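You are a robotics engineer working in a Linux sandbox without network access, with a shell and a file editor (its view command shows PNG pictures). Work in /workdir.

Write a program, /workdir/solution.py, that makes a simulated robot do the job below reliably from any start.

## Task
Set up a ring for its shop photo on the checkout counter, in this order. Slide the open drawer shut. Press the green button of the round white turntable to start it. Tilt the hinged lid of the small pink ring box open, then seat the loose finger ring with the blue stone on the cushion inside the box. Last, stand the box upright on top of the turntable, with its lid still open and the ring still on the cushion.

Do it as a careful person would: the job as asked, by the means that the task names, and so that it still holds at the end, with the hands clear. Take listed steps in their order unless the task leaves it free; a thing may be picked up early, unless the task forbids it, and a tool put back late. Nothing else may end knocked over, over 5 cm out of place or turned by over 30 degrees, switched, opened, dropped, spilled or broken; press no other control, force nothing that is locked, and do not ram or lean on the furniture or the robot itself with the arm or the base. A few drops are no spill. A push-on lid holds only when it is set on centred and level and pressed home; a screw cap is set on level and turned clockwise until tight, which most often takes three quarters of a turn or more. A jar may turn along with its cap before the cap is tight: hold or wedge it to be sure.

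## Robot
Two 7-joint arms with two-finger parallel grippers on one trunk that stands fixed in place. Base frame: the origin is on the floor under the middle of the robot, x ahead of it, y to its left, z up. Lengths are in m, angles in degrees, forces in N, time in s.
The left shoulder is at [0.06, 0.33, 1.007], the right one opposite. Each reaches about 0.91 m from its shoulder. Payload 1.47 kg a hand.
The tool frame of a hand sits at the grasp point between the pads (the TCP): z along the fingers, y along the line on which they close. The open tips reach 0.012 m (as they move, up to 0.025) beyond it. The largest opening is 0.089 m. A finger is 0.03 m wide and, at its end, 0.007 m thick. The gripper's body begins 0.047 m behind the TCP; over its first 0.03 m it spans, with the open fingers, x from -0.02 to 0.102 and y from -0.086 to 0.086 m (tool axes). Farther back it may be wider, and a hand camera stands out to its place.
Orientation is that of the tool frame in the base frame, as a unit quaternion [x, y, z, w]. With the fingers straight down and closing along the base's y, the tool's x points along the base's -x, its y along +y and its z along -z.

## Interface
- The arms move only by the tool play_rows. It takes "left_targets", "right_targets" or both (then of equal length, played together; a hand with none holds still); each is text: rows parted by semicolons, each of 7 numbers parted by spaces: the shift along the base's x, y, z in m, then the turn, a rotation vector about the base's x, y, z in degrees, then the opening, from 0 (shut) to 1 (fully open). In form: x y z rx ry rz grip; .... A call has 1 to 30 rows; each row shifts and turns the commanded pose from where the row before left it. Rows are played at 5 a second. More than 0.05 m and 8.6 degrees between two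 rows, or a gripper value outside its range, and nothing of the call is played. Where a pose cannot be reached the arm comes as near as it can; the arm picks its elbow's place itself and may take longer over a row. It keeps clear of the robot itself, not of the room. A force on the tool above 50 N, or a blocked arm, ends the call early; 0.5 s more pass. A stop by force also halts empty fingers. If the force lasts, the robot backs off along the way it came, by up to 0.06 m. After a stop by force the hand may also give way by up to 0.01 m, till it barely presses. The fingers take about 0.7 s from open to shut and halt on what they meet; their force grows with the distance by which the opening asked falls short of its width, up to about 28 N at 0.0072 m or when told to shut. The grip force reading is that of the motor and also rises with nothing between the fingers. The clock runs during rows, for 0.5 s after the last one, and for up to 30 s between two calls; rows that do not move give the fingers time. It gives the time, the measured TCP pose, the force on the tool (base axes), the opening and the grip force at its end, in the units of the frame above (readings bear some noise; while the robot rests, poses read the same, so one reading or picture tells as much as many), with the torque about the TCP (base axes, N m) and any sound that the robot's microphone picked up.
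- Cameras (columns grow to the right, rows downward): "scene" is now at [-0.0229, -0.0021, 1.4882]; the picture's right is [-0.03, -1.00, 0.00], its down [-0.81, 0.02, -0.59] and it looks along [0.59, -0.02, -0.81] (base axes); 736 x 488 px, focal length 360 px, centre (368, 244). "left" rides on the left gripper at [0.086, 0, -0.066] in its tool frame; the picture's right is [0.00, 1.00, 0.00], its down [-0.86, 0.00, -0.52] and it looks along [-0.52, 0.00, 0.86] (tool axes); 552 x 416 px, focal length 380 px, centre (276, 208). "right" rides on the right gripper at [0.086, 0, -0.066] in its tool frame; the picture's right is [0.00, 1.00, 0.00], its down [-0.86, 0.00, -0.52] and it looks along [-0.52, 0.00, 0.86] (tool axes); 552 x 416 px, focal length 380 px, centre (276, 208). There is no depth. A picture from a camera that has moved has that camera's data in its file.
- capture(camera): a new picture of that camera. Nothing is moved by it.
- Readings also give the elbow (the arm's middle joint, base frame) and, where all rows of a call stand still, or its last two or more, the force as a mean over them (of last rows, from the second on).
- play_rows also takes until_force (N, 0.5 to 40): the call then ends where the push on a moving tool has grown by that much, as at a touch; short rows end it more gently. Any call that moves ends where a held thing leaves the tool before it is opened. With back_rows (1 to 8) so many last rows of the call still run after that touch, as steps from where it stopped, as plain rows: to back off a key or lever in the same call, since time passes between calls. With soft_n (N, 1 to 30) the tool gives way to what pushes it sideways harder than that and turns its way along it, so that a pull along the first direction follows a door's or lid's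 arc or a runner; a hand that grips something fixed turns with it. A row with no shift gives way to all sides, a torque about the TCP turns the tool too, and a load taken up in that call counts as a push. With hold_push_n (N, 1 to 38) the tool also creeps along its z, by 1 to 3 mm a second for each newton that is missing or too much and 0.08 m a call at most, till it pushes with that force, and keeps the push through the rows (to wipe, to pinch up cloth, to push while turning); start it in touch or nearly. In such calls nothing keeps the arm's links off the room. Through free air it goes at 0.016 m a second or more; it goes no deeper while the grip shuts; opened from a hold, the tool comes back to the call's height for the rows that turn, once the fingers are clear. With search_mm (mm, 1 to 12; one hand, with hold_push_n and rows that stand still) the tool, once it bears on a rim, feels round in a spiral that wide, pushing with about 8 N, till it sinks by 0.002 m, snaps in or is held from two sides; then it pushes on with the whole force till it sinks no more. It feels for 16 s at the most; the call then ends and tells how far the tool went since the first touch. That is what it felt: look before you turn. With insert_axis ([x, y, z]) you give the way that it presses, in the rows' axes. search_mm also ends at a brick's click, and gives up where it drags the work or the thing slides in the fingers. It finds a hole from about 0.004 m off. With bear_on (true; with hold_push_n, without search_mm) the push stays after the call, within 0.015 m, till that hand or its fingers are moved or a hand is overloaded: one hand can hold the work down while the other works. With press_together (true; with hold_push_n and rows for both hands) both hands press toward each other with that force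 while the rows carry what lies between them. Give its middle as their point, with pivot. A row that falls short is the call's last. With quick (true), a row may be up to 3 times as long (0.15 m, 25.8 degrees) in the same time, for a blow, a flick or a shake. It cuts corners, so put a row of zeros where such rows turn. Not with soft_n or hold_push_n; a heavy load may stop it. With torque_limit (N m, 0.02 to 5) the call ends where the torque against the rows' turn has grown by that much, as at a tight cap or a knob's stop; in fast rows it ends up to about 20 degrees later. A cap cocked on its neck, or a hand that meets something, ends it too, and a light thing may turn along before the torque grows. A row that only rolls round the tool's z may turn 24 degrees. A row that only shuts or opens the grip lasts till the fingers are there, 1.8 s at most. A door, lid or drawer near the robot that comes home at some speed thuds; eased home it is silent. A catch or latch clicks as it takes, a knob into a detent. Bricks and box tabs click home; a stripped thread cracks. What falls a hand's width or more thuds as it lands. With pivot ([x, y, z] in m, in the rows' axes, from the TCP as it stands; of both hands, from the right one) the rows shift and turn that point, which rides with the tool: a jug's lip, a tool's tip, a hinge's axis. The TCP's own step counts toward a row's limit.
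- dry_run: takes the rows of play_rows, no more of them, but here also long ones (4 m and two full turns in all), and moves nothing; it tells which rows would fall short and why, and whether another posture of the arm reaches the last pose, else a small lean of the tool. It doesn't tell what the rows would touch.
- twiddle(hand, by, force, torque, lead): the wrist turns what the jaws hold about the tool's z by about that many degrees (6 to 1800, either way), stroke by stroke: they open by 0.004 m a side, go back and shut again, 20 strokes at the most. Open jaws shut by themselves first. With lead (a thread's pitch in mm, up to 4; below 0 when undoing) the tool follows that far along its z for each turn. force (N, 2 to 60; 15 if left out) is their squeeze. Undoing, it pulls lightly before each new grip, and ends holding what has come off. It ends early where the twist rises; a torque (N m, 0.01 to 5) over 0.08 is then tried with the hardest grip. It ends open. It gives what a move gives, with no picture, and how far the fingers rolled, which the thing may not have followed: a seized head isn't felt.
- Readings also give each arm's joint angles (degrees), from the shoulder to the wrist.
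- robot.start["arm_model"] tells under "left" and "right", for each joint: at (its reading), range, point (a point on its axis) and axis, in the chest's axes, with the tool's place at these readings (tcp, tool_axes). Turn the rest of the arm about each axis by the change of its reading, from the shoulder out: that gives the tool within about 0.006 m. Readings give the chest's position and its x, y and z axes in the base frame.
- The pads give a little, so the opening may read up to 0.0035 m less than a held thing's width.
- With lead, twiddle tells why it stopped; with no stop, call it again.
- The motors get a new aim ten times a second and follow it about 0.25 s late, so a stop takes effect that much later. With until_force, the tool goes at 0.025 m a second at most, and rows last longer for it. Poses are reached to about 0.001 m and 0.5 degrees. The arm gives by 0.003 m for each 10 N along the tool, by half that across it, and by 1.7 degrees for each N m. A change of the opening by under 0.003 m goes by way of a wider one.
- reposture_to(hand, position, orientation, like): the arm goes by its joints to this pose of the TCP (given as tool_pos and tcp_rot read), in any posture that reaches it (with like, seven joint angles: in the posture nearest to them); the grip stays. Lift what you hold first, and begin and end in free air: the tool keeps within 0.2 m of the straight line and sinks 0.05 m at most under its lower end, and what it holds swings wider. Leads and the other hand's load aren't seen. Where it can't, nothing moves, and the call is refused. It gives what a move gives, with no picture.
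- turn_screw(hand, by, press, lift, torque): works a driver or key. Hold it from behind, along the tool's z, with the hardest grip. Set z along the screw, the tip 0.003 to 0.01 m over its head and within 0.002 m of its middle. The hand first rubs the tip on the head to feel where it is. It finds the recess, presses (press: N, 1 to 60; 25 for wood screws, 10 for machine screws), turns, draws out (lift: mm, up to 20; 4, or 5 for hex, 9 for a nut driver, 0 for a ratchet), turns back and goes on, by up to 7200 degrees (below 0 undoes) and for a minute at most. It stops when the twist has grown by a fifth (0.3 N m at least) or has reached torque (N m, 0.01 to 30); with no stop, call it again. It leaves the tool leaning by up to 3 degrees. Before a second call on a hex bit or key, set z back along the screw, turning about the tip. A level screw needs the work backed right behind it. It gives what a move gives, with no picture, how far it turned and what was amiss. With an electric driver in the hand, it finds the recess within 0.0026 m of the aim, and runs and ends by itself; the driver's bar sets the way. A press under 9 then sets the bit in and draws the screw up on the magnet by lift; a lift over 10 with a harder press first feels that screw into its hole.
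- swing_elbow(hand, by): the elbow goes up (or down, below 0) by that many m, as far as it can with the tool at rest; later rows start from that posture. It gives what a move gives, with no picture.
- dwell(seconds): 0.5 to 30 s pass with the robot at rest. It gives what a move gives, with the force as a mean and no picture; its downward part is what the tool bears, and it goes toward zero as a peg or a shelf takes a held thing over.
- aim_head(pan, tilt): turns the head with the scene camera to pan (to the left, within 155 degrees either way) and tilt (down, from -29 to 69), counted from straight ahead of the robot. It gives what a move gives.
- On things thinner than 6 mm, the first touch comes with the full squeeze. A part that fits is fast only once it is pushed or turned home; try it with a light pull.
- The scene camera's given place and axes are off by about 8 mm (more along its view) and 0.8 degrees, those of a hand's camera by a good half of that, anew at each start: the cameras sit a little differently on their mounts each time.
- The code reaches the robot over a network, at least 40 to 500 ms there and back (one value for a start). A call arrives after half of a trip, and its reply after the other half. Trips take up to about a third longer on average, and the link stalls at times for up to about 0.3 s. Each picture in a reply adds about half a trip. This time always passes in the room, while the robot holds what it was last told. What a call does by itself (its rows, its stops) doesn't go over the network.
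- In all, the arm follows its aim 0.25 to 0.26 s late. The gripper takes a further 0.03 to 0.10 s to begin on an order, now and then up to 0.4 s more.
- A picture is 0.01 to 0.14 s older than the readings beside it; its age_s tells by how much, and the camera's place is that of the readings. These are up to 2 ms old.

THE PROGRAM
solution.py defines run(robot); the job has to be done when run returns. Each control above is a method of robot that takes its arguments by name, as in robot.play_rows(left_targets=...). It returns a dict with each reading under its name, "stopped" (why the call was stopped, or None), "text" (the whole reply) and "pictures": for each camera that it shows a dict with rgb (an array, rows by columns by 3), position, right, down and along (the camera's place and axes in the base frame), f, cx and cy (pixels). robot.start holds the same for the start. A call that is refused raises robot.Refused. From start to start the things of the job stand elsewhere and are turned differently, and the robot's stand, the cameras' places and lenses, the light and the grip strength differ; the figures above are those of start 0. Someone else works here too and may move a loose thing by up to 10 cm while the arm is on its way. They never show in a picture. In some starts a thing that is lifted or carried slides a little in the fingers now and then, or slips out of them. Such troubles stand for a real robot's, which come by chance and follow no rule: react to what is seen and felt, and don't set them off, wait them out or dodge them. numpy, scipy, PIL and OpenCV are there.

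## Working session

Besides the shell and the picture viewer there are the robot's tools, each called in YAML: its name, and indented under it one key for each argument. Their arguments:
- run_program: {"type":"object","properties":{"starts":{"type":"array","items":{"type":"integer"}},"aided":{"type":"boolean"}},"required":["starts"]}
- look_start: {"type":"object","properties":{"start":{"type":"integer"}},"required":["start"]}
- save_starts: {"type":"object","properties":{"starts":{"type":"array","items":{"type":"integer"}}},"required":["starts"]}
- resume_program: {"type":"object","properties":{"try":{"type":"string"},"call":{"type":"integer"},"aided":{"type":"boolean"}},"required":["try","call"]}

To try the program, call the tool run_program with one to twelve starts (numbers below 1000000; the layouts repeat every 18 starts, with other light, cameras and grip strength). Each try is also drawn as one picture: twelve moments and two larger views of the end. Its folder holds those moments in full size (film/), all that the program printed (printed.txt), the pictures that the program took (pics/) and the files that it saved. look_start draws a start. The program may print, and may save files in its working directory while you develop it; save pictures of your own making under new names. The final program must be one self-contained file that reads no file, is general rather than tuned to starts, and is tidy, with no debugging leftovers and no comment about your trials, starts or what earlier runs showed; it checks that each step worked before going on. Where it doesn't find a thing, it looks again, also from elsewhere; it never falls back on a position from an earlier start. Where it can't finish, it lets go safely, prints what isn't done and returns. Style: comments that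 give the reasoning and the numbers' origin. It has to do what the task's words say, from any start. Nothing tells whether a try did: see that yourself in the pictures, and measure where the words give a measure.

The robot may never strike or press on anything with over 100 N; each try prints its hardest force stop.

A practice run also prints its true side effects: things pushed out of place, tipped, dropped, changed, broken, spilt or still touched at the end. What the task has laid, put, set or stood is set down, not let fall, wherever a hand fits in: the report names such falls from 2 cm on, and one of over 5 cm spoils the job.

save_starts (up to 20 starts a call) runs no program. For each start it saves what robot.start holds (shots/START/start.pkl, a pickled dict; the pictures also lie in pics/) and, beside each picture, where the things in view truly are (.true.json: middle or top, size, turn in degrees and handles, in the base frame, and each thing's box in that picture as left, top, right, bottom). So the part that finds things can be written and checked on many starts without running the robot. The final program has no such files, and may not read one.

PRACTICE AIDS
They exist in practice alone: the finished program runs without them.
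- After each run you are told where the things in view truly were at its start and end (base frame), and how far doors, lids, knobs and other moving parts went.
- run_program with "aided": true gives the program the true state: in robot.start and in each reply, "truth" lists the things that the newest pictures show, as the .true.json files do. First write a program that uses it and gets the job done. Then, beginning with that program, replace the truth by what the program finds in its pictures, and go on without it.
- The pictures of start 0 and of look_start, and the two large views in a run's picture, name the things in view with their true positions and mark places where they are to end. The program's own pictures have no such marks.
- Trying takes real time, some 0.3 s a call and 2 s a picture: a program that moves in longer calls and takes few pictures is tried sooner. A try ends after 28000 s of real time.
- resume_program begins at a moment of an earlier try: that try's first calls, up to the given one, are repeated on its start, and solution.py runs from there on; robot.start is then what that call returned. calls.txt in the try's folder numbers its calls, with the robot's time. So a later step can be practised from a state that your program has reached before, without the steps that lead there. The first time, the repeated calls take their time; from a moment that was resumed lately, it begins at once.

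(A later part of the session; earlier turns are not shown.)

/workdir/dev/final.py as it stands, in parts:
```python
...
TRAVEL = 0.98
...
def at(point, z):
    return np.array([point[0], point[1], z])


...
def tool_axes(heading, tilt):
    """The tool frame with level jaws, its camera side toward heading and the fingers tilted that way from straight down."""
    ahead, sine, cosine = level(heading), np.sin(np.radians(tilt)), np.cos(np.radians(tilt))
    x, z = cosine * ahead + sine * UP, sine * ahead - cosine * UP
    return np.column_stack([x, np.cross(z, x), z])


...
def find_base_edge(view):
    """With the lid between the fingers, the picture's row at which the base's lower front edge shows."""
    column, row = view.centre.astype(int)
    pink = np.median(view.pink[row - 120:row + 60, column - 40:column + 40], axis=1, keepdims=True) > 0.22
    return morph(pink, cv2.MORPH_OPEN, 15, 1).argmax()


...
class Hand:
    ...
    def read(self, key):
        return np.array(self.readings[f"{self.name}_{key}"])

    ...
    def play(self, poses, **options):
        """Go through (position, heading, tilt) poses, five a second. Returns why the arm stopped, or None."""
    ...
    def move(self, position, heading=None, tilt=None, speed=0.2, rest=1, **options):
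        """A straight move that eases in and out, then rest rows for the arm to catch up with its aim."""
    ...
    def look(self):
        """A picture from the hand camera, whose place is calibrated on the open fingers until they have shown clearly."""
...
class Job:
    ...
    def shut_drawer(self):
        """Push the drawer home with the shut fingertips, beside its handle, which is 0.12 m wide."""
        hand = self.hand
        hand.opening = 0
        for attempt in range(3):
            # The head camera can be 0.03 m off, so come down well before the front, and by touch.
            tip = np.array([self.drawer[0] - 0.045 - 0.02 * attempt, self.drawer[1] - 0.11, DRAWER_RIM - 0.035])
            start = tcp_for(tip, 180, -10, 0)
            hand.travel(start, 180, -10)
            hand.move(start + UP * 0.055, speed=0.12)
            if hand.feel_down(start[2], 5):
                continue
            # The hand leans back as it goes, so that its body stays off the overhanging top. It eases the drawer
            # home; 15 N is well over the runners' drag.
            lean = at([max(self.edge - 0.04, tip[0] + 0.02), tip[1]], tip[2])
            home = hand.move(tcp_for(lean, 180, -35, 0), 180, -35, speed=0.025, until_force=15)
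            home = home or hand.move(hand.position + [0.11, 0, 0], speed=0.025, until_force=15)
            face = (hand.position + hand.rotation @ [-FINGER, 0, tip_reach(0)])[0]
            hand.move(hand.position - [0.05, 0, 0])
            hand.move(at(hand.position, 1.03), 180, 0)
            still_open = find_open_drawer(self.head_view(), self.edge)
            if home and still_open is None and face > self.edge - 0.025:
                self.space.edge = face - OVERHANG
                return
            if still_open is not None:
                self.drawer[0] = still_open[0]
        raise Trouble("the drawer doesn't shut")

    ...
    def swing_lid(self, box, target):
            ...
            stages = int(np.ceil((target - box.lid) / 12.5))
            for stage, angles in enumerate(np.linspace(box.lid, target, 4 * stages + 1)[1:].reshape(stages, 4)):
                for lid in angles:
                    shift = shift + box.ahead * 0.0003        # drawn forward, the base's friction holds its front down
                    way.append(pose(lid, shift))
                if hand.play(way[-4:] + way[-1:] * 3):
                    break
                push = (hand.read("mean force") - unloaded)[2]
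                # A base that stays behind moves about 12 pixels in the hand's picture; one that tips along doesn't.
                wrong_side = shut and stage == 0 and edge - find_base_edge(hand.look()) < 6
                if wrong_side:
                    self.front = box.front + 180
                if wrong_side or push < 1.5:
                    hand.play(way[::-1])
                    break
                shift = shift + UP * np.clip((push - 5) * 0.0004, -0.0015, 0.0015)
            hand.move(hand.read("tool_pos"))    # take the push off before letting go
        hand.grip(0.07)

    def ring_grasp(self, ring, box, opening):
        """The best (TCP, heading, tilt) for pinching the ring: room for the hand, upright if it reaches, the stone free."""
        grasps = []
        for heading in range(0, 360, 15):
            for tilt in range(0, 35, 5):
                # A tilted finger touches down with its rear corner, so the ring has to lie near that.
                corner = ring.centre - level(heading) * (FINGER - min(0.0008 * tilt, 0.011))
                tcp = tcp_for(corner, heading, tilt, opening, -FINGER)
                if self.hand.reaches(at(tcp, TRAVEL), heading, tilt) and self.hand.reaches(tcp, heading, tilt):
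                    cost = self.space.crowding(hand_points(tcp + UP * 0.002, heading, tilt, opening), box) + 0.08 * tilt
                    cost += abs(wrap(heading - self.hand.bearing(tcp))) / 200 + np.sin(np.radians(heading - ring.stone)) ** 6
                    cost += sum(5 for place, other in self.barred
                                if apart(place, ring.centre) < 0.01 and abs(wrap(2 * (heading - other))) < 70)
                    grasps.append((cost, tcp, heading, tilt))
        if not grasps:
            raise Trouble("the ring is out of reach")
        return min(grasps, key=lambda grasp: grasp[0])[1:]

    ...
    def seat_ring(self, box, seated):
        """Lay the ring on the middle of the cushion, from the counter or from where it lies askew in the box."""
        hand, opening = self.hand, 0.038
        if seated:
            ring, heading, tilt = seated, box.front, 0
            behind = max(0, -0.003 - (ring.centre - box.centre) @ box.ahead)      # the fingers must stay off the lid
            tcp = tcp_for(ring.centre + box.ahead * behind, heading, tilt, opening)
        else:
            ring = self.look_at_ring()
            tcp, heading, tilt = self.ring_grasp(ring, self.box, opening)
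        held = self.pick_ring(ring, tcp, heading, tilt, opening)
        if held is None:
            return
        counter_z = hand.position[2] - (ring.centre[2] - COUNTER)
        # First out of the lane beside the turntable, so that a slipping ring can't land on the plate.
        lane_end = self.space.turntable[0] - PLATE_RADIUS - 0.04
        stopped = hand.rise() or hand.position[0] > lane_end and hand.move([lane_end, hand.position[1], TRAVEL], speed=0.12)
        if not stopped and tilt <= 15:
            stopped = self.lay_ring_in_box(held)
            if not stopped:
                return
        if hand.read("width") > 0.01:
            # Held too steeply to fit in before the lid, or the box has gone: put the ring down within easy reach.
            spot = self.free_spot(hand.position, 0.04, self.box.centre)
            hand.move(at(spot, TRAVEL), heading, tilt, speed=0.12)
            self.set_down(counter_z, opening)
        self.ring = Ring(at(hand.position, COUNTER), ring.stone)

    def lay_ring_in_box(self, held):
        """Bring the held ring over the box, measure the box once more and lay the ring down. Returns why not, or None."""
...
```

View /workdir/pics/m.png

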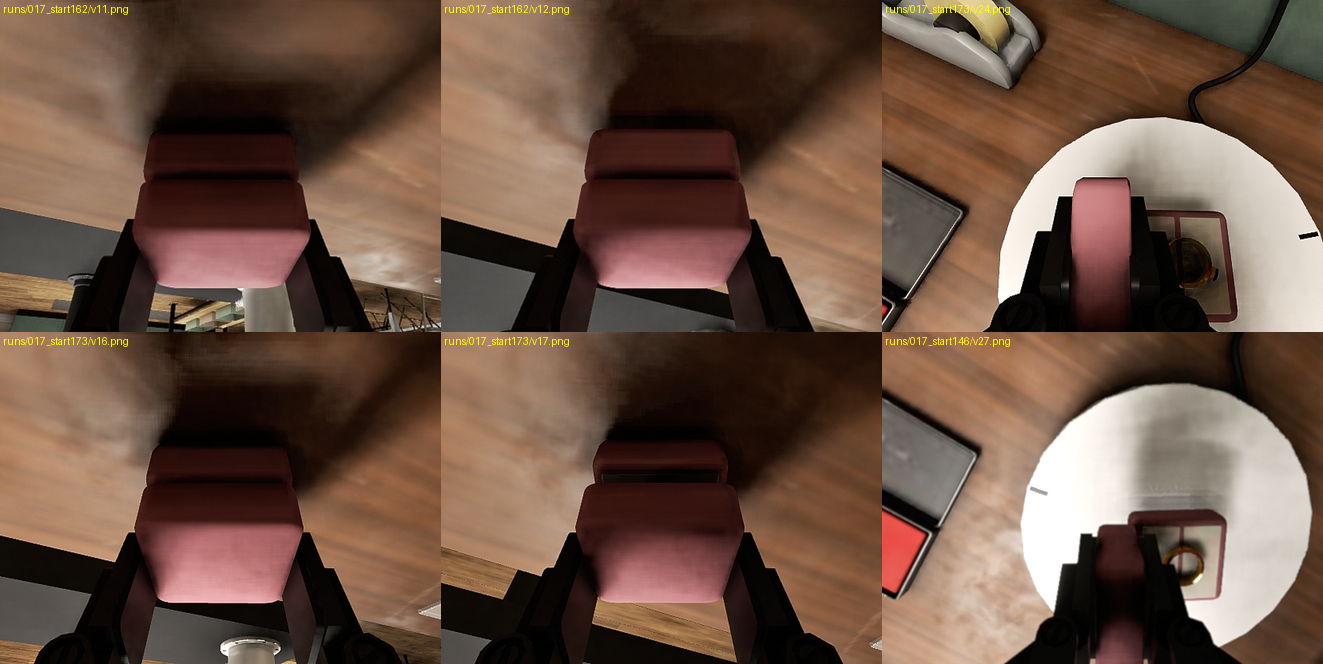

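```bash
cd /workdir && python3 - <<'E'
s=open('dev/final.py').read()
def rep(a,b):
    global s
    assert s.count(a)==1,(s.count(a),a); s=s.replace(a,b)
rep('''                # A base that stays behind moves about 12 pixels in the hand's picture; one that tips along doesn't.
                wrong_side = shut and stage == 0 and edge - find_base_edge(hand.look()) < 6
                if wrong_side:
                    self.front = box.front + 180
                if wrong_side or push < 1.5:
                    hand.play(way[::-1])
                    break
''','''                # At 23 degrees a base that stays behind has moved some 20 pixels in the hand's picture. One that tips
                # along only seems to move by the few pixels that lay in its shadow, and soon stops bearing the push.
                if push < 1.5 or shut and stage == 1 and edge - find_base_edge(hand.look()) < 13:
                    hand.play(way[::-1])
                    self.front = box.front + 180
                    break
''')
rep('for tilt in range(0, 35, 5):','for tilt in range(0, 50, 5):')
rep('''        if not stopped and tilt <= 15:
            stopped = self.lay_ring_in_box(held)
            if not stopped:
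                return
        if hand.read("width") > 0.01:
            # Held too steeply to fit in before the lid, or the box has gone: put the ring down within easy reach.
''','''        if not (stopped or self.lay_ring_in_box(held)):
            return
        if hand.read("width") > 0.01:
            # The box isn't where it was: put the ring down within easy reach and start afresh.
''')
rep('''        hand = self.hand

        def over(box):      # with the jaws along the hinge, the fingers stand 0.012 m before the lid
            return box.cushion + box.ahead * 0.001 - tool_axes(box.front, 0) @ held

        stopped = hand.move(at(over(self.box), TRAVEL), self.box.front, 0, speed=0.12, rest=3)
''','''        hand = self.hand
        tilt = min(hand.tilt, 12)       # as it was picked up, as far as the fingers then stay 0.008 m before the lid

        def over(box):
            return box.cushion + box.ahead * 0.001 - tool_axes(box.front, tilt) @ held

        stopped = hand.move(at(over(self.box), TRAVEL), self.box.front, tilt, speed=0.12, rest=3)
''')
open('dev/final.py','w').write(s)
E
cat dev/final.py dev/hook.py > solution.py; python3 -m pyflakes dev/final.py 2>/dev/null; python3 -c "import ast;ast.parse(open('/workdir/solution.py').read())"
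```

```text
(no output)
```

run_program:
  starts: [181,183,184,185,187,189,190,192,193,194,195,197]

```text
start 181: the program ran to its end; ended at 230 s after 113 calls; force stops 0; side effects: none; picture: runs/018_start181/film.png
truly, at the start (base frame, m): earring cards drawer middle [0.412, 0.097, 0.739], slid to 0.12 (shut 0.0, open 0.338); photo turntable button middle [0.567, 0.1, 0.88], slid to -0.0 (shut 0.0, open 0.002); pink ring box lid middle [0.357, 0.138, 0.895], turned to -0.0 degrees (shut 0.0, open 95.0); blue solitaire ring middle [0.607, -0.082, 0.863], turned 94.0 degrees; pink ring box cushion top [0.357, 0.138, 0.882], turned 103.0 degrees; ring box middle [0.357, 0.138, 0.871], turned 103.0 degrees; photo turntable top [0.67, 0.1, 0.91], turned -90.0 degrees; rubber stamp middle [0.44, 0.3, 0.899], turned -90.0 degrees; earring sleeve middle [0.41, -0.18, 0.862], turned -90.0 degrees; ink pad middle [0.57, 0.3, 0.868], turned -90.0 degrees; bag sealer arm middle [0.625, -0.18, 0.996], turned to 24.0 degrees (shut 24.0, open -1.0); blank gift card middle [0.44, 0.44, 0.86], turned -90.0 degrees; earring sleeve middle [0.41, -0.28, 0.862], turned -90.0 degrees; kite earring card middle [0.37, 0.252, 0.742], turned -90.0 degrees; star earring card middle [0.37, 0.19, 0.742], turned -90.0 degrees; bag sealer middle [0.65, -0.164, 0.907], turned -90.0 degrees
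truly, at the end (base frame, m): earring cards drawer middle [0.532, 0.097, 0.739], slid to -0.0 (shut 0.0, open 0.338); photo turntable button middle [0.569, 0.101, 0.88], slid to -0.0 (shut 0.0, open 0.002); pink ring box lid middle [0.656, 0.064, 0.959], turned to 91.8 degrees (shut 0.0, open 95.0); pink ring box cushion top [0.668, 0.1, 0.932], turned 161.0 degrees; ring box middle [0.668, 0.1, 0.921], turned 161.0 degrees; photo turntable top [0.672, 0.1, 0.91], turned 173.0 degrees; blank gift card middle [0.44, 0.44, 0.86], turned -90.0 degrees; earring sleeve middle [0.41, -0.28, 0.862], turned -90.0 degrees; kraft gift bag middle [0.51, 0.62, 0.924]; card reader cancel key middle [0.376, -0.654, 0.885], slid to -0.0 (shut 0.0, open 0.002); rubber stamp middle [0.44, 0.3, 0.899], turned -90.0 degrees; card reader five key middle [0.409, -0.67, 0.891], slid to -0.0 (shut 0.0, open 0.002); card reader enter key middle [0.376, -0.687, 0.885], slid to -0.0 (shut 0.0, open 0.002); earring sleeve middle [0.41, -0.18, 0.862], turned -90.0 degrees; card reader middle [0.45, -0.67, 0.886], turned -90.0 degrees
truly, parts that move: earring cards drawer slides from 0 (shut) to 338 (open) mm: 120 at the start, -0 to 120 on the way, -0 at the end; photo turntable button slides from 0 (shut) to 2 (open) mm: -0 at the start, -0 to 0.7 on the way, -0 at the end; pink ring box lid turns from 0 (shut) to 95 (open) degrees: -0 at the start, -0 to 95 on the way, 91.8 at the end; bag sealer arm turns from 24 (shut) to -1 (open) degrees: 24 at the start, 24 to 24 on the way, 24 at the end; card reader cancel key slides from 0 (shut) to 2 (open) mm: -0 at the start, -0 to -0 on the way, -0 at the end; card reader enter key slides from 0 (shut) to 2 (open) mm: -0 at the start, -0 to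 -0 on the way, -0 at the end; photo turntable plate turns from 0 (shut) to 360 (open) degrees: -0 at the start, -0 to 7240.2 on the way, 7240.2 at the end; card reader five key slides from 0 (shut) to 2 (open) mm: -0 at the start, -0 to -0 on the way, -0 at the end
Done: the open box stands on the turning turntable with the ring on its cushion.

start 183: the program ran to its end; ended at 263 s after 114 calls; force stops 0; side effects: none; picture: runs/018_start183/film.png
truly, at the start (base frame, m): earring cards drawer middle [0.462, 0.047, 0.739], slid to 0.12 (shut 0.0, open 0.338); photo turntable button middle [0.617, 0.05, 0.88], slid to -0.0 (shut 0.0, open 0.002); pink ring box lid middle [0.493, -0.121, 0.895], turned to -0.0 degrees (shut 0.0, open 95.0); blue solitaire ring middle [0.527, 0.152, 0.863], turned -51.0 degrees; pink ring box cushion top [0.493, -0.121, 0.882], turned 119.0 degrees; ring box middle [0.493, -0.121, 0.871], turned 119.0 degrees; photo turntable top [0.72, 0.05, 0.91], turned -90.0 degrees; earring sleeve middle [0.46, -0.23, 0.862], turned -90.0 degrees; earring sleeve middle [0.46, -0.33, 0.862], turned -90.0 degrees; rubber stamp middle [0.49, 0.25, 0.899], turned -90.0 degrees; bag sealer arm middle [0.675, -0.23, 0.996], turned to 24.0 degrees (shut 24.0, open -1.0); bag sealer middle [0.7, -0.214, 0.907], turned -90.0 degrees; ink pad middle [0.62, 0.25, 0.868], turned -90.0 degrees; oval drop earring card middle [0.42, -0.17, 0.742], turned -90.0 degrees; stud earring card middle [0.35, -0.17, 0.742], turned -90.0 degrees; flower earring card middle [0.35, 0.14, 0.742], turned -90.0 degrees
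truly, at the end (base frame, m): earring cards drawer middle [0.582, 0.047, 0.739], slid to -0.0 (shut 0.0, open 0.338); photo turntable button middle [0.618, 0.05, 0.88], slid to -0.0 (shut 0.0, open 0.002); pink ring box lid middle [0.686, 0.064, 0.959], turned to 91.0 degrees (shut 0.0, open 95.0); blue solitaire ring middle [0.72, 0.05, 0.935], turned -71.0 degrees; ring box middle [0.722, 0.052, 0.921], turned 71.0 degrees; earring sleeve middle [0.46, -0.33, 0.862], turned -90.0 degrees; blank gift card middle [0.49, 0.39, 0.86], turned -90.0 degrees; kraft gift bag middle [0.56, 0.57, 0.924]; earring sleeve middle [0.46, -0.23, 0.862], turned -90.0 degrees; card reader cancel key middle [0.426, -0.704, 0.885], slid to -0.0 (shut 0.0, open 0.002); rubber stamp middle [0.49, 0.25, 0.899], turned -90.0 degrees; card reader five key middle [0.459, -0.72, 0.891], slid to -0.0 (shut 0.0, open 0.002); card reader enter key middle [0.426, -0.737, 0.885], slid to -0.0 (shut 0.0, open 0.002)
truly, parts that move: earring cards drawer slides from 0 (shut) to 338 (open) mm: 120 at the start, -0 to 120 on the way, -0 at the end; photo turntable button slides from 0 (shut) to 2 (open) mm: -0 at the start, -0 to 1.3 on the way, -0 at the end; pink ring box lid turns from 0 (shut) to 95 (open) degrees: -0 at the start, -0 to 95 on the way, 91 at the end; bag sealer arm turns from 24 (shut) to -1 (open) degrees: 24 at the start, 24 to 24 on the way, 24 at the end; card reader cancel key slides from 0 (shut) to 2 (open) mm: -0 at the start, -0 to -0 on the way, -0 at the end; card reader five key slides from 0 (shut) to 2 (open) mm: -0 at the start, -0 to -0 on the way, -0 at the end; card reader enter key slides from 0 (shut) to 2 (open) mm: -0 at the start, -0 to -0 on the way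, -0 at the end; photo turntable plate turns from 0 (shut) to 360 (open) degrees: -0 at the start, -0 to 8420.9 on the way, 8420.9 at the end
Done: the open box stands on the turning turntable with the ring on its cushion.

start 184: the program ran to its end; ended at 228 s after 117 calls; force stops 0; side effects: none; picture: runs/018_start184/film.png
truly, at the start (base frame, m): earring cards drawer middle [0.412, 0.047, 0.739], slid to 0.12 (shut 0.0, open 0.338); photo turntable button middle [0.567, 0.05, 0.88], slid to -0.0 (shut 0.0, open 0.002); pink ring box lid middle [0.377, 0.045, 0.895], turned to -0.0 degrees (shut 0.0, open 95.0); blue solitaire ring middle [0.413, -0.057, 0.863], turned -139.0 degrees; pink ring box cushion top [0.377, 0.045, 0.882], turned 114.0 degrees; ring box middle [0.377, 0.045, 0.871], turned 114.0 degrees; photo turntable top [0.67, 0.05, 0.91], turned -90.0 degrees; rubber stamp middle [0.44, 0.25, 0.899], turned -90.0 degrees; bag sealer arm middle [0.625, -0.23, 0.996], turned to 24.0 degrees (shut 24.0, open -1.0); earring sleeve middle [0.41, -0.23, 0.862], turned -90.0 degrees; ink pad middle [0.57, 0.25, 0.868], turned -90.0 degrees; blank gift card middle [0.44, 0.39, 0.86], turned -90.0 degrees; earring sleeve middle [0.41, -0.33, 0.862], turned -90.0 degrees; kite earring card middle [0.37, 0.202, 0.742], turned -90.0 degrees; stud earring card middle [0.3, 0.202, 0.742], turned -90.0 degrees; star earring card middle [0.37, 0.14, 0.742], turned -90.0 degrees
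truly, at the end (base frame, m): earring cards drawer middle [0.532, 0.047, 0.739], slid to -0.0 (shut 0.0, open 0.338); photo turntable button middle [0.568, 0.05, 0.88], slid to -0.0 (shut 0.0, open 0.002); pink ring box lid middle [0.639, 0.073, 0.959], turned to 91.0 degrees (shut 0.0, open 95.0); blue solitaire ring middle [0.669, 0.052, 0.935], turned -160.0 degrees; pink ring box cushion top [0.671, 0.051, 0.932], turned 55.0 degrees; ring box middle [0.671, 0.051, 0.921], turned 55.0 degrees; photo turntable top [0.671, 0.05, 0.91], turned 141.0 degrees; earring sleeve middle [0.41, -0.33, 0.862], turned -90.0 degrees; kraft gift bag middle [0.51, 0.57, 0.924]; blank gift card middle [0.44, 0.39, 0.86], turned -90.0 degrees; earring sleeve middle [0.41, -0.23, 0.862], turned -90.0 degrees; rubber stamp middle [0.44, 0.25, 0.899], turned -90.0 degrees; card reader cancel key middle [0.376, -0.704, 0.885], slid to -0.0 (shut 0.0, open 0.002); card reader five key middle [0.409, -0.72, 0.891], slid to -0.0 (shut 0.0, open 0.002); card reader enter key middle [0.376, -0.737, 0.885], slid to -0.0 (shut 0.0, open 0.002); bag sealer arm middle [0.625, -0.23, 0.996], turned to 24.0 degrees (shut 24.0, open -1.0)
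truly, parts that move: earring cards drawer slides from 0 (shut) to 338 (open) mm: 120 at the start, -0 to 120 on the way, -0 at the end; photo turntable button slides from 0 (shut) to 2 (open) mm: -0 at the start, -0 to 1.1 on the way, -0 at the end; pink ring box lid turns from 0 (shut) to 95 (open) degrees: -0 at the start, -0 to 95 on the way, 91 at the end; bag sealer arm turns from 24 (shut) to -1 (open) degrees: 24 at the start, 24 to 24 on the way, 24 at the end; photo turntable plate turns from 0 (shut) to 360 (open) degrees: -0 at the start, -0 to 7214.7 on the way, 7214.7 at the end; card reader five key slides from 0 (shut) to 2 (open) mm: -0 at the start, -0 to -0 on the way, -0 at the end; card reader enter key slides from 0 (shut) to 2 (open) mm: -0 at the start, -0 to -0 on the way, -0 at the end; card reader cancel key slides from 0 (shut) to 2 (open) mm: -0 at the start, -0 to -0 on the way, -0 at the end
Done: the open box stands on the turning turntable with the ring on its cushion.

start 185: the program ran to its end; ended at 291 s after 144 calls; force stops 0; side effects: none; picture: runs/018_start185/film.png
truly, at the start (base frame, m): earring cards drawer middle [0.462, 0.047, 0.739], slid to 0.12 (shut 0.0, open 0.338); photo turntable button middle [0.617, 0.05, 0.88], slid to -0.0 (shut 0.0, open 0.002); pink ring box lid middle [0.475, 0.1, 0.895], turned to -0.0 degrees (shut 0.0, open 95.0); blue solitaire ring middle [0.466, -0.044, 0.863], turned -64.0 degrees; pink ring box cushion top [0.475, 0.1, 0.882], turned -23.0 degrees; ring box middle [0.475, 0.1, 0.871], turned -23.0 degrees; photo turntable top [0.72, 0.05, 0.91], turned -90.0 degrees; rubber stamp middle [0.49, 0.25, 0.899], turned -90.0 degrees; blank gift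 card middle [0.49, 0.39, 0.86], turned -90.0 degrees; earring sleeve middle [0.46, -0.23, 0.862], turned -90.0 degrees; ink pad middle [0.62, 0.25, 0.868], turned -90.0 degrees; bag sealer arm middle [0.675, -0.23, 0.996], turned to 24.0 degrees (shut 24.0, open -1.0); earring sleeve middle [0.46, -0.33, 0.862], turned -90.0 degrees; three-bead earring card middle [0.42, 0.264, 0.742], turned -90.0 degrees; oval drop earring card middle [0.35, -0.108, 0.742], turned -90.0 degrees; three-bead earring card middle [0.42, -0.108, 0.742], turned -90.0 degrees
truly, at the end (base frame, m): earring cards drawer middle [0.582, 0.047, 0.739], slid to -0.0 (shut 0.0, open 0.338); photo turntable button middle [0.619, 0.051, 0.88], slid to -0.0 (shut 0.0, open 0.002); pink ring box lid middle [0.693, 0.078, 0.959], turned to 90.5 degrees (shut 0.0, open 95.0); pink ring box cushion top [0.721, 0.052, 0.932], turned 48.0 degrees; ring box middle [0.721, 0.052, 0.921], turned 48.0 degrees; photo turntable top [0.722, 0.05, 0.91], turned 73.0 degrees; earring sleeve middle [0.46, -0.33, 0.862], turned -90.0 degrees; blank gift card middle [0.49, 0.39, 0.86], turned -90.0 degrees; kraft gift bag middle [0.56, 0.57, 0.924]; earring sleeve middle [0.46, -0.23, 0.862], turned -90.0 degrees; card reader cancel key middle [0.426, -0.704, 0.885], slid to -0.0 (shut 0.0, open 0.002); rubber stamp middle [0.49, 0.25, 0.899], turned -90.0 degrees
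truly, parts that move: earring cards drawer slides from 0 (shut) to 338 (open) mm: 120 at the start, -0 to 120 on the way, -0 at the end; photo turntable button slides from 0 (shut) to 2 (open) mm: -0 at the start, -0 to 0.6 on the way, -0 at the end; pink ring box lid turns from 0 (shut) to 95 (open) degrees: -0 at the start, -0 to 95 on the way, 90.5 at the end; bag sealer arm turns from 24 (shut) to -1 (open) degrees: 24 at the start, 24 to 24 on the way, 24 at the end; card reader cancel key slides from 0 (shut) to 2 (open) mm: -0 at the start, -0 to -0 on the way, -0 at the end; card reader five key slides from 0 (shut) to 2 (open) mm: -0 at the start, -0 to -0 on the way, -0 at the end; card reader enter key slides from 0 (shut) to 2 (open) mm: -0 at the start, -0 to -0 on the way, -0 at the end; photo turntable plate turns from 0 (shut) to 360 (open) degrees: -0 at the start, -0 to 10021 on the way, 10021 at the end
Done: the open box stands on the turning turntable with the ring on its cushion.

start 187: the program ran to its end; ended at 236 s after 112 calls; force stops 0; side effects: none; picture: runs/018_start187/film.png
truly, at the start (base frame, m): earring cards drawer middle [0.412, 0.047, 0.739], slid to 0.12 (shut 0.0, open 0.338); photo turntable button middle [0.567, 0.05, 0.88], slid to -0.0 (shut 0.0, open 0.002); pink ring box lid middle [0.452, -0.086, 0.895], turned to -0.0 degrees (shut 0.0, open 95.0); blue solitaire ring middle [0.373, -0.069, 0.863], turned 81.0 degrees; pink ring box cushion top [0.452, -0.086, 0.882], turned 169.0 degrees; ring box middle [0.452, -0.086, 0.871], turned 169.0 degrees; photo turntable top [0.67, 0.05, 0.91], turned -90.0 degrees; rubber stamp middle [0.44, 0.25, 0.899], turned -90.0 degrees;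 earring sleeve middle [0.41, -0.23, 0.862], turned -90.0 degrees; bag sealer arm middle [0.625, -0.23, 0.996], turned to 24.0 degrees (shut 24.0, open -1.0); ink pad middle [0.57, 0.25, 0.868], turned -90.0 degrees; photo turntable plate middle [0.67, 0.05, 0.906], turned to -0.0 degrees (shut 0.0, open 360.0); earring sleeve middle [0.41, -0.33, 0.862], turned -90.0 degrees; two-bead earring card middle [0.37, 0.078, 0.742], turned -90.0 degrees; star earring card middle [0.37, 0.14, 0.742], turned -90.0 degrees; photo turntable middle [0.67, 0.05, 0.88], turned -90.0 degrees
truly, at the end (base frame, m): earring cards drawer middle [0.532, 0.047, 0.739], slid to -0.0 (shut 0.0, open 0.338); photo turntable button middle [0.569, 0.05, 0.88], slid to -0.0 (shut 0.0, open 0.002); pink ring box lid middle [0.709, 0.034, 0.959], turned to 91.3 degrees (shut 0.0, open 95.0); blue solitaire ring middle [0.673, 0.05, 0.935], turned -137.0 degrees; pink ring box cushion top [0.674, 0.049, 0.932], turned -113.0 degrees; ring box middle [0.674, 0.049, 0.921], turned -113.0 degrees; photo turntable top [0.672, 0.05, 0.91], turned 95.0 degrees; earring sleeve middle [0.41, -0.33, 0.862], turned -90.0 degrees; kraft gift bag middle [0.51, 0.57, 0.924]; blank gift card middle [0.44, 0.39, 0.86], turned -90.0 degrees; earring sleeve middle [0.41, -0.23, 0.862], turned -90.0 degrees; card reader cancel key middle [0.376, -0.704, 0.885], slid to -0.0 (shut 0.0, open 0.002); rubber stamp middle [0.44, 0.25, 0.899], turned -90.0 degrees; card reader five key middle [0.409, -0.72, 0.891], slid to -0.0 (shut 0.0, open 0.002); card reader enter key middle [0.376, -0.737, 0.885], slid to -0.0 (shut 0.0, open 0.002); bag sealer arm middle [0.625, -0.23, 0.996], turned to 24.0 degrees (shut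 24.0, open -1.0)
truly, parts that move: earring cards drawer slides from 0 (shut) to 338 (open) mm: 120 at the start, -0 to 120 on the way, -0 at the end; photo turntable button slides from 0 (shut) to 2 (open) mm: -0 at the start, -0 to 0.6 on the way, -0 at the end; pink ring box lid turns from 0 (shut) to 95 (open) degrees: -0 at the start, -0 to 95 on the way, 91.3 at the end; bag sealer arm turns from 24 (shut) to -1 (open) degrees: 24 at the start, 24 to 24 on the way, 24 at the end; photo turntable plate turns from 0 (shut) to 360 (open) degrees: -0 at the start, -0 to 7520.3 on the way, 7520.3 at the end; card reader five key slides from 0 (shut) to 2 (open) mm: -0 at the start, -0 to -0 on the way, -0 at the end; card reader cancel key slides from 0 (shut) to 2 (open) mm: -0 at the start, -0 to -0 on the way, -0 at the end; card reader enter key slides from 0 (shut) to 2 (open) mm: -0 at the start, -0 to -0 on the way, -0 at the end
Done: the open box stands on the turning turntable with the ring on its cushion.

start 189: the program ran to its end; ended at 317 s after 142 calls; force stops 0; side effects: none; picture: runs/018_start189/film.png
truly, at the start (base frame, m): earring cards drawer middle [0.412, -0.003, 0.739], slid to 0.12 (shut 0.0, open 0.338); photo turntable button middle [0.567, 0.0, 0.88], slid to -0.0 (shut 0.0, open 0.002); pink ring box lid middle [0.377, 0.152, 0.895], turned to -0.0 degrees (shut 0.0, open 95.0); blue solitaire ring middle [0.406, 0.04, 0.863], turned 174.0 degrees; pink ring box cushion top [0.377, 0.152, 0.882], turned 22.0 degrees; ring box middle [0.377, 0.152, 0.871], turned 22.0 degrees; photo turntable top [0.67, 0.0, 0.91], turned -90.0 degrees; rubber stamp middle [0.44, 0.2, 0.899], turned -90.0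 degrees; blank gift card middle [0.44, 0.34, 0.86], turned -90.0 degrees; ink pad middle [0.57, 0.2, 0.868], turned -90.0 degrees; earring sleeve middle [0.41, -0.28, 0.862], turned -90.0 degrees; bag sealer arm middle [0.625, -0.28, 0.996], turned to 24.0 degrees (shut 24.0, open -1.0); three-bead earring card middle [0.37, 0.214, 0.742], turned -90.0 degrees; kite earring card middle [0.37, 0.152, 0.742], turned -90.0 degrees; two-bead earring card middle [0.3, 0.214, 0.742], turned -90.0 degrees; stud earring card middle [0.3, 0.152, 0.742], turned -90.0 degrees
truly, at the end (base frame, m): earring cards drawer middle [0.532, -0.003, 0.739], slid to -0.0 (shut 0.0, open 0.338); pink ring box lid middle [0.708, 0.01, 0.959], turned to 90.7 degrees (shut 0.0, open 95.0); blue solitaire ring middle [0.667, 0.001, 0.935], turned -56.0 degrees; pink ring box cushion top [0.671, 0.001, 0.932], turned -78.0 degrees; ring box middle [0.671, 0.001, 0.921], turned -78.0 degrees; photo turntable top [0.671, 0.0, 0.91], turned -87.0 degrees; earring sleeve middle [0.41, -0.38, 0.862], turned -90.0 degrees; kraft gift bag middle [0.51, 0.52, 0.924]; earring sleeve middle [0.41, -0.28, 0.862], turned -90.0 degrees; blank gift card middle [0.44, 0.34, 0.86], turned -90.0 degrees; bag sealer arm middle [0.625, -0.28, 0.996], turned to 24.0 degrees (shut 24.0, open -1.0); wrapping tissue middle [0.47, 0.75, 0.86]; rubber stamp middle [0.44, 0.2, 0.899], turned -90.0 degrees; card reader cancel key middle [0.376, -0.754, 0.885], slid to -0.0 (shut 0.0, open 0.002)
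truly, parts that move: earring cards drawer slides from 0 (shut) to 338 (open) mm: 120 at the start, -0 to 120 on the way, -0 at the end; photo turntable button slides from 0 (shut) to 2 (open) mm: -0 at the start, -0 to 1.1 on the way, -0 at the end; pink ring box lid turns from 0 (shut) to 95 (open) degrees: -0 at the start, -0 to 95 on the way, 90.7 at the end; bag sealer arm turns from 24 (shut) to -1 (open) degrees: 24 at the start, 24 to 24 on the way, 24 at the end; photo turntable plate turns from 0 (shut) to 360 (open) degrees: -0 at the start, -0 to 10945.7 on the way, 10945.7 at the end; card reader cancel key slides from 0 (shut) to 2 (open) mm: -0 at the start, -0 to -0 on the way, -0 at the end
Done: the open box stands on the turning turntable with the ring on its cushion.

start 190: the program ran to its end; ended at 226 s after 113 calls; force stops 0; side effects: none; picture: runs/018_start190/film.png
truly, at the start (base frame, m): earring cards drawer middle [0.462, 0.047, 0.739], slid to 0.12 (shut 0.0, open 0.338); photo turntable button middle [0.617, 0.05, 0.88], slid to -0.0 (shut 0.0, open 0.002); pink ring box lid middle [0.474, 0.052, 0.895], turned to -0.0 degrees (shut 0.0, open 95.0); blue solitaire ring middle [0.51, -0.146, 0.863], turned 167.0 degrees; pink ring box cushion top [0.474, 0.052, 0.882], turned 116.0 degrees; ring box middle [0.474, 0.052, 0.871], turned 116.0 degrees; photo turntable top [0.72, 0.05, 0.91], turned -90.0 degrees; rubber stamp middle [0.49, 0.25, 0.899], turned -90.0 degrees; earring sleeve middle [0.46, -0.23, 0.862], turned -90.0 degrees; bag sealer arm middle [0.675, -0.23, 0.996], turned to 24.0 degrees (shut 24.0, open -1.0); earring sleeve middle [0.46, -0.33, 0.862], turned -90.0 degrees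; ink pad middle [0.62, 0.25, 0.868], turned -90.0 degrees; blank gift card middle [0.49, 0.39, 0.86], turned -90.0 degrees; flower earring card middle [0.35, 0.14, 0.742], turned -90.0 degrees; stud earring card middle [0.35, 0.202, 0.742], turned -90.0 degrees; stud earring card middle [0.35, -0.17, 0.742], turned -90.0 degrees
truly, at the end (base frame, m): earring cards drawer middle [0.582, 0.047, 0.739], slid to -0.0 (shut 0.0, open 0.338); photo turntable button middle [0.618, 0.05, 0.88], slid to -0.0 (shut 0.0, open 0.002); pink ring box lid middle [0.752, 0.026, 0.959], turned to 91.0 degrees (shut 0.0, open 95.0); blue solitaire ring middle [0.717, 0.052, 0.935], turned -140.0 degrees; pink ring box cushion top [0.721, 0.049, 0.932], turned -127.0 degrees; ring box middle [0.721, 0.049, 0.921], turned -127.0 degrees; photo turntable top [0.721, 0.05, 0.91], turned 55.0 degrees; earring sleeve middle [0.46, -0.33, 0.862], turned -90.0 degrees; blank gift card middle [0.49, 0.39, 0.86], turned -90.0 degrees; kraft gift bag middle [0.56, 0.57, 0.924]; earring sleeve middle [0.46, -0.23, 0.862], turned -90.0 degrees; card reader cancel key middle [0.426, -0.704, 0.885], slid to -0.0 (shut 0.0, open 0.002); rubber stamp middle [0.49, 0.25, 0.899], turned -90.0 degrees; card reader five key middle [0.459, -0.72, 0.891], slid to -0.0 (shut 0.0, open 0.002)
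truly, parts that move: earring cards drawer slides from 0 (shut) to 338 (open) mm: 120 at the start, -0 to 120 on the way, -0 at the end; photo turntable button slides from 0 (shut) to 2 (open) mm: -0 at the start, -0 to 0.9 on the way, -0 at the end; pink ring box lid turns from 0 (shut) to 95 (open) degrees: -0 at the start, -0 to 95 on the way, 91 at the end; bag sealer arm turns from 24 (shut) to -1 (open) degrees: 24 at the start, 24 to 24 on the way, 24 at the end; card reader cancel key slides from 0 (shut) to 2 (open) mm: -0 at the start, -0 to -0 on the way, -0 at the end; card reader five key slides from 0 (shut) to 2 (open) mm: -0 at the start, -0 to -0 on the way, -0 at the end; card reader enter key slides from 0 (shut) to 2 (open) mm: -0 at the start, -0 to -0 on the way, -0 at the end; photo turntable plate turns from 0 (shut) to 360 (open) degrees: -0 at the start, -0 to 7124 on the way, 7124 at the end
Done: the open box stands on the turning turntable with the ring on its cushion.

start 192: the program ran to its end; ended at 1208 s after 612 calls; force stops 0; side effects: none; picture: runs/018_start192/film.png
truly, at the start (base frame, m): earring cards drawer middle [0.512, 0.097, 0.739], slid to 0.12 (shut 0.0, open 0.338); photo turntable button middle [0.667, 0.1, 0.88], slid to -0.0 (shut 0.0, open 0.002); pink ring box lid middle [0.534, -0.053, 0.895], turned to -0.0 degrees (shut 0.0, open 95.0); blue solitaire ring middle [0.531, 0.058, 0.863], turned 148.0 degrees; pink ring box cushion top [0.534, -0.053, 0.882], turned 146.0 degrees; ring box middle [0.534, -0.053, 0.871], turned 146.0 degrees; photo turntable top [0.77, 0.1, 0.91], turned -90.0 degrees; rubber stamp middle [0.54, 0.3, 0.899], turned -90.0 degrees; earring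 sleeve middle [0.51, -0.18, 0.862], turned -90.0 degrees; ink pad middle [0.67, 0.3, 0.868], turned -90.0 degrees; blank gift card middle [0.54, 0.44, 0.86], turned -90.0 degrees; flower earring card middle [0.4, 0.19, 0.742], turned -90.0 degrees; stud earring card middle [0.4, 0.252, 0.742], turned -90.0 degrees; star earring card middle [0.47, 0.19, 0.742], turned -90.0 degrees; kite earring card middle [0.47, 0.252, 0.742], turned -90.0 degrees; kite earring card middle [0.4, 0.128, 0.742], turned -90.0 degrees
truly, at the end (base frame, m): earring cards drawer middle [0.632, 0.097, 0.739], slid to -0.0 (shut 0.0, open 0.338); photo turntable button middle [0.669, 0.101, 0.88], slid to -0.0 (shut 0.0, open 0.002); pink ring box lid middle [0.515, 0.165, 0.895], turned to 0.1 degrees (shut 0.0, open 95.0); blue solitaire ring middle [0.531, 0.058, 0.863], turned 148.0 degrees; pink ring box cushion top [0.515, 0.165, 0.882], turned -60.0 degrees; ring box middle [0.515, 0.165, 0.871], turned -60.0 degrees; photo turntable top [0.772, 0.1, 0.91], turned 61.0 degrees; blank gift card middle [0.54, 0.44, 0.86], turned -90.0 degrees; earring sleeve middle [0.51, -0.28, 0.862], turned -90.0 degrees; card reader cancel key middle [0.476, -0.654, 0.885], slid to -0.0 (shut 0.0, open 0.002); rubber stamp middle [0.54, 0.3, 0.899], turned -90.0 degrees; card reader enter key middle [0.476, -0.687, 0.885], slid to -0.0 (shut 0.0, open 0.002); kraft gift bag middle [0.61, 0.62, 0.924]; card reader five key middle [0.509, -0.67, 0.891], slid to -0.0 (shut 0.0, open 0.002)
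truly, parts that move: earring cards drawer slides from 0 (shut) to 338 (open) mm: 120 at the start, -0 to 120 on the way, -0 at the end; photo turntable button slides from 0 (shut) to 2 (open) mm: -0 at the start, -0 to 0.6 on the way, -0 at the end; pink ring box lid turns from 0 (shut) to 95 (open) degrees: -0 at the start, -0 to 23.2 on the way, 0.1 at the end; card reader cancel key slides from 0 (shut) to 2 (open) mm: -0 at the start, -0 to -0 on the way, -0 at the end; card reader enter key slides from 0 (shut) to 2 (open) mm: -0 at the start, -0 to -0 on the way, -0 at the end; card reader five key slides from 0 (shut) to 2 (open) mm: -0 at the start, -0 to -0 on the way, -0 at the end; photo turntable plate turns from 0 (shut) to 360 (open) degrees: -0 at the start, -0 to 51423 on the way, 51423 at the end
Stopped because too many attempts. Not done: open the lid; seat the ring; stand the box on the turntable.

start 193: the program ran to its end; ended at 287 s after 145 calls; force stops 0; side effects: none; picture: runs/018_start193/film.png
truly, at the start (base frame, m): earring cards drawer middle [0.462, 0.047, 0.739], slid to 0.12 (shut 0.0, open 0.338); photo turntable button middle [0.617, 0.05, 0.88], slid to -0.0 (shut 0.0, open 0.002); pink ring box lid middle [0.494, 0.127, 0.895], turned to -0.0 degrees (shut 0.0, open 95.0); blue solitaire ring middle [0.608, -0.129, 0.863], turned -84.0 degrees; pink ring box cushion top [0.494, 0.127, 0.882], turned -147.0 degrees; ring box middle [0.494, 0.127, 0.871], turned -147.0 degrees; photo turntable top [0.72, 0.05, 0.91], turned -90.0 degrees; rubber stamp middle [0.49, 0.25, 0.899], turned -90.0 degrees; blank gift card middle [0.49, 0.39, 0.86], turned -90.0 degrees; ink pad middle [0.62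, 0.25, 0.868], turned -90.0 degrees; earring sleeve middle [0.46, -0.23, 0.862], turned -90.0 degrees; bag sealer arm middle [0.675, -0.23, 0.996], turned to 24.0 degrees (shut 24.0, open -1.0); three-bead earring card middle [0.42, 0.264, 0.742], turned -90.0 degrees; two-bead earring card middle [0.35, 0.264, 0.742], turned -90.0 degrees; kite earring card middle [0.42, 0.202, 0.742], turned -90.0 degrees; stud earring card middle [0.35, 0.202, 0.742], turned -90.0 degrees
truly, at the end (base frame, m): earring cards drawer middle [0.582, 0.047, 0.739], slid to -0.0 (shut 0.0, open 0.338); pink ring box lid middle [0.697, 0.079, 0.959], turned to 90.6 degrees (shut 0.0, open 95.0); blue solitaire ring middle [0.722, 0.049, 0.935], turned 139.0 degrees; pink ring box cushion top [0.722, 0.05, 0.932], turned 41.0 degrees; ring box middle [0.722, 0.05, 0.921], turned 41.0 degrees; photo turntable top [0.721, 0.05, 0.91], turned -90.0 degrees; earring sleeve middle [0.46, -0.33, 0.862], turned -90.0 degrees; kraft gift bag middle [0.56, 0.57, 0.924]; blank gift card middle [0.49, 0.39, 0.86], turned -90.0 degrees; earring sleeve middle [0.46, -0.23, 0.862], turned -90.0 degrees; card reader cancel key middle [0.426, -0.704, 0.885], slid to -0.0 (shut 0.0, open 0.002); rubber stamp middle [0.49, 0.25, 0.899], turned -90.0 degrees; card reader five key middle [0.459, -0.72, 0.891], slid to -0.0 (shut 0.0, open 0.002); card reader enter key middle [0.426, -0.737, 0.885], slid to -0.0 (shut 0.0, open 0.002)
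truly, parts that move: earring cards drawer slides from 0 (shut) to 338 (open) mm: 120 at the start, -0 to 120 on the way, -0 at the end; photo turntable button slides from 0 (shut) to 2 (open) mm: -0 at the start, -0 to 1 on the way, -0 at the end; pink ring box lid turns from 0 (shut) to 95 (open) degrees: -0 at the start, -0 to 95 on the way, 90.6 at the end; bag sealer arm turns from 24 (shut) to -1 (open) degrees: 24 at the start, 24 to 24 on the way, 24 at the end; card reader cancel key slides from 0 (shut) to 2 (open) mm: -0 at the start, -0 to -0 on the way, -0 at the end; card reader five key slides from 0 (shut) to 2 (open) mm: -0 at the start, -0 to -0 on the way, -0 at the end; card reader enter key slides from 0 (shut) to 2 (open) mm: -0 at the start, -0 to -0 on the way, -0 at the end; photo turntable plate turns from 0 (shut) to 360 (open) degrees: -0 at the start, -0 to 9863 on the way, 9863 at the end
Done: the open box stands on the turning turntable with the ring on its cushion.

start 194: the program ran to its end; ended at 341 s after 143 calls; force stops 0; side effects: none; picture: runs/018_start194/film.png
truly, at the start (base frame, m): earring cards drawer middle [0.412, 0.047, 0.739], slid to 0.12 (shut 0.0, open 0.338); photo turntable button middle [0.567, 0.05, 0.88], slid to -0.0 (shut 0.0, open 0.002); pink ring box lid middle [0.401, 0.096, 0.895], turned to -0.0 degrees (shut 0.0, open 95.0); blue solitaire ring middle [0.543, -0.089, 0.863], turned -161.0 degrees; pink ring box cushion top [0.401, 0.096, 0.882], turned -55.0 degrees; ring box middle [0.401, 0.096, 0.871], turned -55.0 degrees; photo turntable top [0.67, 0.05, 0.91], turned -90.0 degrees; rubber stamp middle [0.44, 0.25, 0.899], turned -90.0 degrees; earring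 sleeve middle [0.41, -0.23, 0.862], turned -90.0 degrees; blank gift card middle [0.44, 0.39, 0.86], turned -90.0 degrees; bag sealer arm middle [0.625, -0.23, 0.996], turned to 24.0 degrees (shut 24.0, open -1.0); ink pad middle [0.57, 0.25, 0.868], turned -90.0 degrees; earring sleeve middle [0.41, -0.33, 0.862], turned -90.0 degrees; bag sealer middle [0.65, -0.214, 0.907], turned -90.0 degrees; three-bead earring card middle [0.37, -0.108, 0.742], turned -90.0 degrees; oval drop earring card middle [0.37, -0.17, 0.742], turned -90.0 degrees
truly, at the end (base frame, m): earring cards drawer middle [0.532, 0.047, 0.739], slid to -0.0 (shut 0.0, open 0.338); photo turntable button middle [0.569, 0.05, 0.88], slid to -0.0 (shut 0.0, open 0.002); pink ring box lid middle [0.635, 0.069, 0.959], turned to 90.5 degrees (shut 0.0, open 95.0); ring box middle [0.668, 0.049, 0.921], turned 59.0 degrees; earring sleeve middle [0.41, -0.33, 0.862], turned -90.0 degrees; kraft gift bag middle [0.51, 0.57, 0.924]; blank gift card middle [0.44, 0.39, 0.86], turned -90.0 degrees; earring sleeve middle [0.41, -0.23, 0.862], turned -90.0 degrees; card reader cancel key middle [0.376, -0.704, 0.885], slid to -0.0 (shut 0.0, open 0.002); rubber stamp middle [0.44, 0.25, 0.899], turned -90.0 degrees; card reader five key middle [0.409, -0.72, 0.891], slid to -0.0 (shut 0.0, open 0.002); card reader enter key middle [0.376, -0.737, 0.885], slid to -0.0 (shut 0.0, open 0.002); bag sealer arm middle [0.625, -0.23, 0.996], turned to 24.0 degrees (shut 24.0, open -1.0)
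truly, parts that move: earring cards drawer slides from 0 (shut) to 338 (open) mm: 120 at the start, -0 to 120 on the way, -0 at the end; photo turntable button slides from 0 (shut) to 2 (open) mm: -0 at the start, -0 to 0.7 on the way, -0 at the end; pink ring box lid turns from 0 (shut) to 95 (open) degrees: -0 at the start, -0 to 95 on the way, 90.5 at the end; bag sealer arm turns from 24 (shut) to -1 (open) degrees: 24 at the start, 24 to 24 on the way, 24 at the end; card reader cancel key slides from 0 (shut) to 2 (open) mm: -0 at the start, -0 to -0 on the way, -0 at the end; card reader five key slides from 0 (shut) to 2 (open) mm: -0 at the start, -0 to -0 on the way, -0 at the end; photo turntable plate turns from 0 (shut) to 360 (open) degrees: -0 at the start, -0 to 11709.6 on the way, 11709.6 at the end; card reader enter key slides from 0 (shut) to 2 (open) mm: -0 at the start, -0 to -0 on the way, -0 at the end
Done: the open box stands on the turning turntable with the ring on its cushion.

start 195: the program ran to its end; ended at 254 s after 121 calls; force stops 0; side effects: none; picture: runs/018_start195/film.png
truly, at the start (base frame, m): earring cards drawer middle [0.512, 0.097, 0.739], slid to 0.12 (shut 0.0, open 0.338); photo turntable button middle [0.667, 0.1, 0.88], slid to -0.0 (shut 0.0, open 0.002); pink ring box lid middle [0.586, -0.034, 0.895], turned to -0.0 degrees (shut 0.0, open 95.0); blue solitaire ring middle [0.454, -0.046, 0.863], turned 153.0 degrees; pink ring box cushion top [0.586, -0.034, 0.882], turned 123.0 degrees; ring box middle [0.586, -0.034, 0.871], turned 123.0 degrees; photo turntable top [0.77, 0.1, 0.91], turned -90.0 degrees; rubber stamp middle [0.54, 0.3, 0.899], turned -90.0 degrees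; ink pad middle [0.67, 0.3, 0.868], turned -90.0 degrees; earring sleeve middle [0.51, -0.18, 0.862], turned -90.0 degrees; flower earring card middle [0.4, 0.19, 0.742], turned -90.0 degrees; star earring card middle [0.47, 0.19, 0.742], turned -90.0 degrees; kite earring card middle [0.4, 0.128, 0.742], turned -90.0 degrees; stud earring card middle [0.4, 0.252, 0.742], turned -90.0 degrees; two-bead earring card middle [0.47, 0.128, 0.742], turned -90.0 degrees; kite earring card middle [0.47, 0.252, 0.742], turned -90.0 degrees
truly, at the end (base frame, m): earring cards drawer middle [0.632, 0.097, 0.739], slid to -0.0 (shut 0.0, open 0.338); photo turntable button middle [0.668, 0.1, 0.88], slid to -0.0 (shut 0.0, open 0.002); pink ring box lid middle [0.811, 0.09, 0.959], turned to 91.5 degrees (shut 0.0, open 95.0); blue solitaire ring middle [0.771, 0.098, 0.935], turned -63.0 degrees; pink ring box cushion top [0.774, 0.098, 0.932], turned -102.0 degrees; ring box middle [0.774, 0.098, 0.921], turned -102.0 degrees; photo turntable top [0.771, 0.1, 0.91], turned 127.0 degrees; earring sleeve middle [0.51, -0.28, 0.862], turned -90.0 degrees; blank gift card middle [0.54, 0.44, 0.86], turned -90.0 degrees; card reader cancel key middle [0.476, -0.654, 0.885], slid to -0.0 (shut 0.0, open 0.002); card reader enter key middle [0.476, -0.687, 0.885], slid to -0.0 (shut 0.0, open 0.002); rubber stamp middle [0.54, 0.3, 0.899], turned -90.0 degrees; kraft gift bag middle [0.61, 0.62, 0.924]; card reader five key middle [0.509, -0.67, 0.891], slid to -0.0 (shut 0.0, open 0.002)
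truly, parts that move: earring cards drawer slides from 0 (shut) to 338 (open) mm: 120 at the start, -0 to 120 on the way, -0 at the end; photo turntable button slides from 0 (shut) to 2 (open) mm: -0 at the start, -0 to 1 on the way, -0 at the end; pink ring box lid turns from 0 (shut) to 95 (open) degrees: -0 at the start, -0 to 95 on the way, 91.5 at the end; bag sealer arm turns from 24 (shut) to -1 (open) degrees: 24 at the start, 24 to 24 on the way, 24 at the end; card reader cancel key slides from 0 (shut) to 2 (open) mm: -0 at the start, -0 to -0 on the way, -0 at the end; card reader enter key slides from 0 (shut) to 2 (open) mm: -0 at the start, -0 to -0 on the way, -0 at the end; card reader five key slides from 0 (shut) to 2 (open) mm: -0 at the start, -0 to -0 on the way, -0 at the end; photo turntable plate turns from 0 (shut) to 360 (open) degrees: -0 at the start, -0 to 8258.1 on the way, 8258.1 at the end
Done: the open box stands on the turning turntable with the ring on its cushion.

start 197: the program ran to its end; ended at 280 s after 111 calls; force stops 0; side effects: none; picture: runs/018_start197/film.png
truly, at the start (base frame, m): earring cards drawer middle [0.512, -0.003, 0.739], slid to 0.12 (shut 0.0, open 0.338); photo turntable button middle [0.667, 0.0, 0.88], slid to -0.0 (shut 0.0, open 0.002); pink ring box lid middle [0.526, 0.1, 0.895], turned to -0.0 degrees (shut 0.0, open 95.0); blue solitaire ring middle [0.496, -0.155, 0.863], turned 65.0 degrees; pink ring box cushion top [0.526, 0.1, 0.882], turned -165.0 degrees; ring box middle [0.526, 0.1, 0.871], turned -165.0 degrees; photo turntable top [0.77, 0.0, 0.91], turned -90.0 degrees; rubber stamp middle [0.54, 0.2, 0.899], turned -90.0 degrees; blank gift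 card middle [0.54, 0.34, 0.86], turned -90.0 degrees; stud earring card middle [0.4, 0.152, 0.742], turned -90.0 degrees; earring sleeve middle [0.51, -0.28, 0.862], turned -90.0 degrees; flower earring card middle [0.4, 0.09, 0.742], turned -90.0 degrees; two-bead earring card middle [0.4, 0.214, 0.742], turned -90.0 degrees; ink pad middle [0.67, 0.2, 0.868], turned -90.0 degrees; kite earring card middle [0.47, 0.152, 0.742], turned -90.0 degrees; star earring card middle [0.47, 0.09, 0.742], turned -90.0 degrees
truly, at the end (base frame, m): earring cards drawer middle [0.632, -0.003, 0.739], slid to -0.0 (shut 0.0, open 0.338); photo turntable button middle [0.669, 0.0, 0.88], slid to -0.0 (shut 0.0, open 0.002); pink ring box lid middle [0.794, 0.03, 0.959], turned to 90.5 degrees (shut 0.0, open 95.0); blue solitaire ring middle [0.77, -0.002, 0.935], turned -49.0 degrees; pink ring box cushion top [0.773, -0.001, 0.932], turned -34.0 degrees; ring box middle [0.773, -0.001, 0.921], turned -34.0 degrees; photo turntable top [0.772, 0.0, 0.91], turned 114.0 degrees; earring sleeve middle [0.51, -0.38, 0.862], turned -90.0 degrees; earring sleeve middle [0.51, -0.28, 0.862], turned -90.0 degrees; kraft gift bag middle [0.61, 0.52, 0.924]; blank gift card middle [0.54, 0.34, 0.86], turned -90.0 degrees
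truly, parts that move: earring cards drawer slides from 0 (shut) to 338 (open) mm: 120 at the start, -0 to 120 on the way, -0 at the end; photo turntable button slides from 0 (shut) to 2 (open) mm: -0 at the start, -0 to 0.6 on the way, -0 at the end; pink ring box lid turns from 0 (shut) to 95 (open) degrees: -0 at the start, -0 to 95 on the way, 90.5 at the end; bag sealer arm turns from 24 (shut) to -1 (open) degrees: 24 at the start, 24 to 24 on the way, 24 at the end; photo turntable plate turns from 0 (shut) to 360 (open) degrees: -0 at the start, -0 to 8970 on the way, 8970 at the end
Done: the open box stands on the turning turntable with the ring on its cushion.
```

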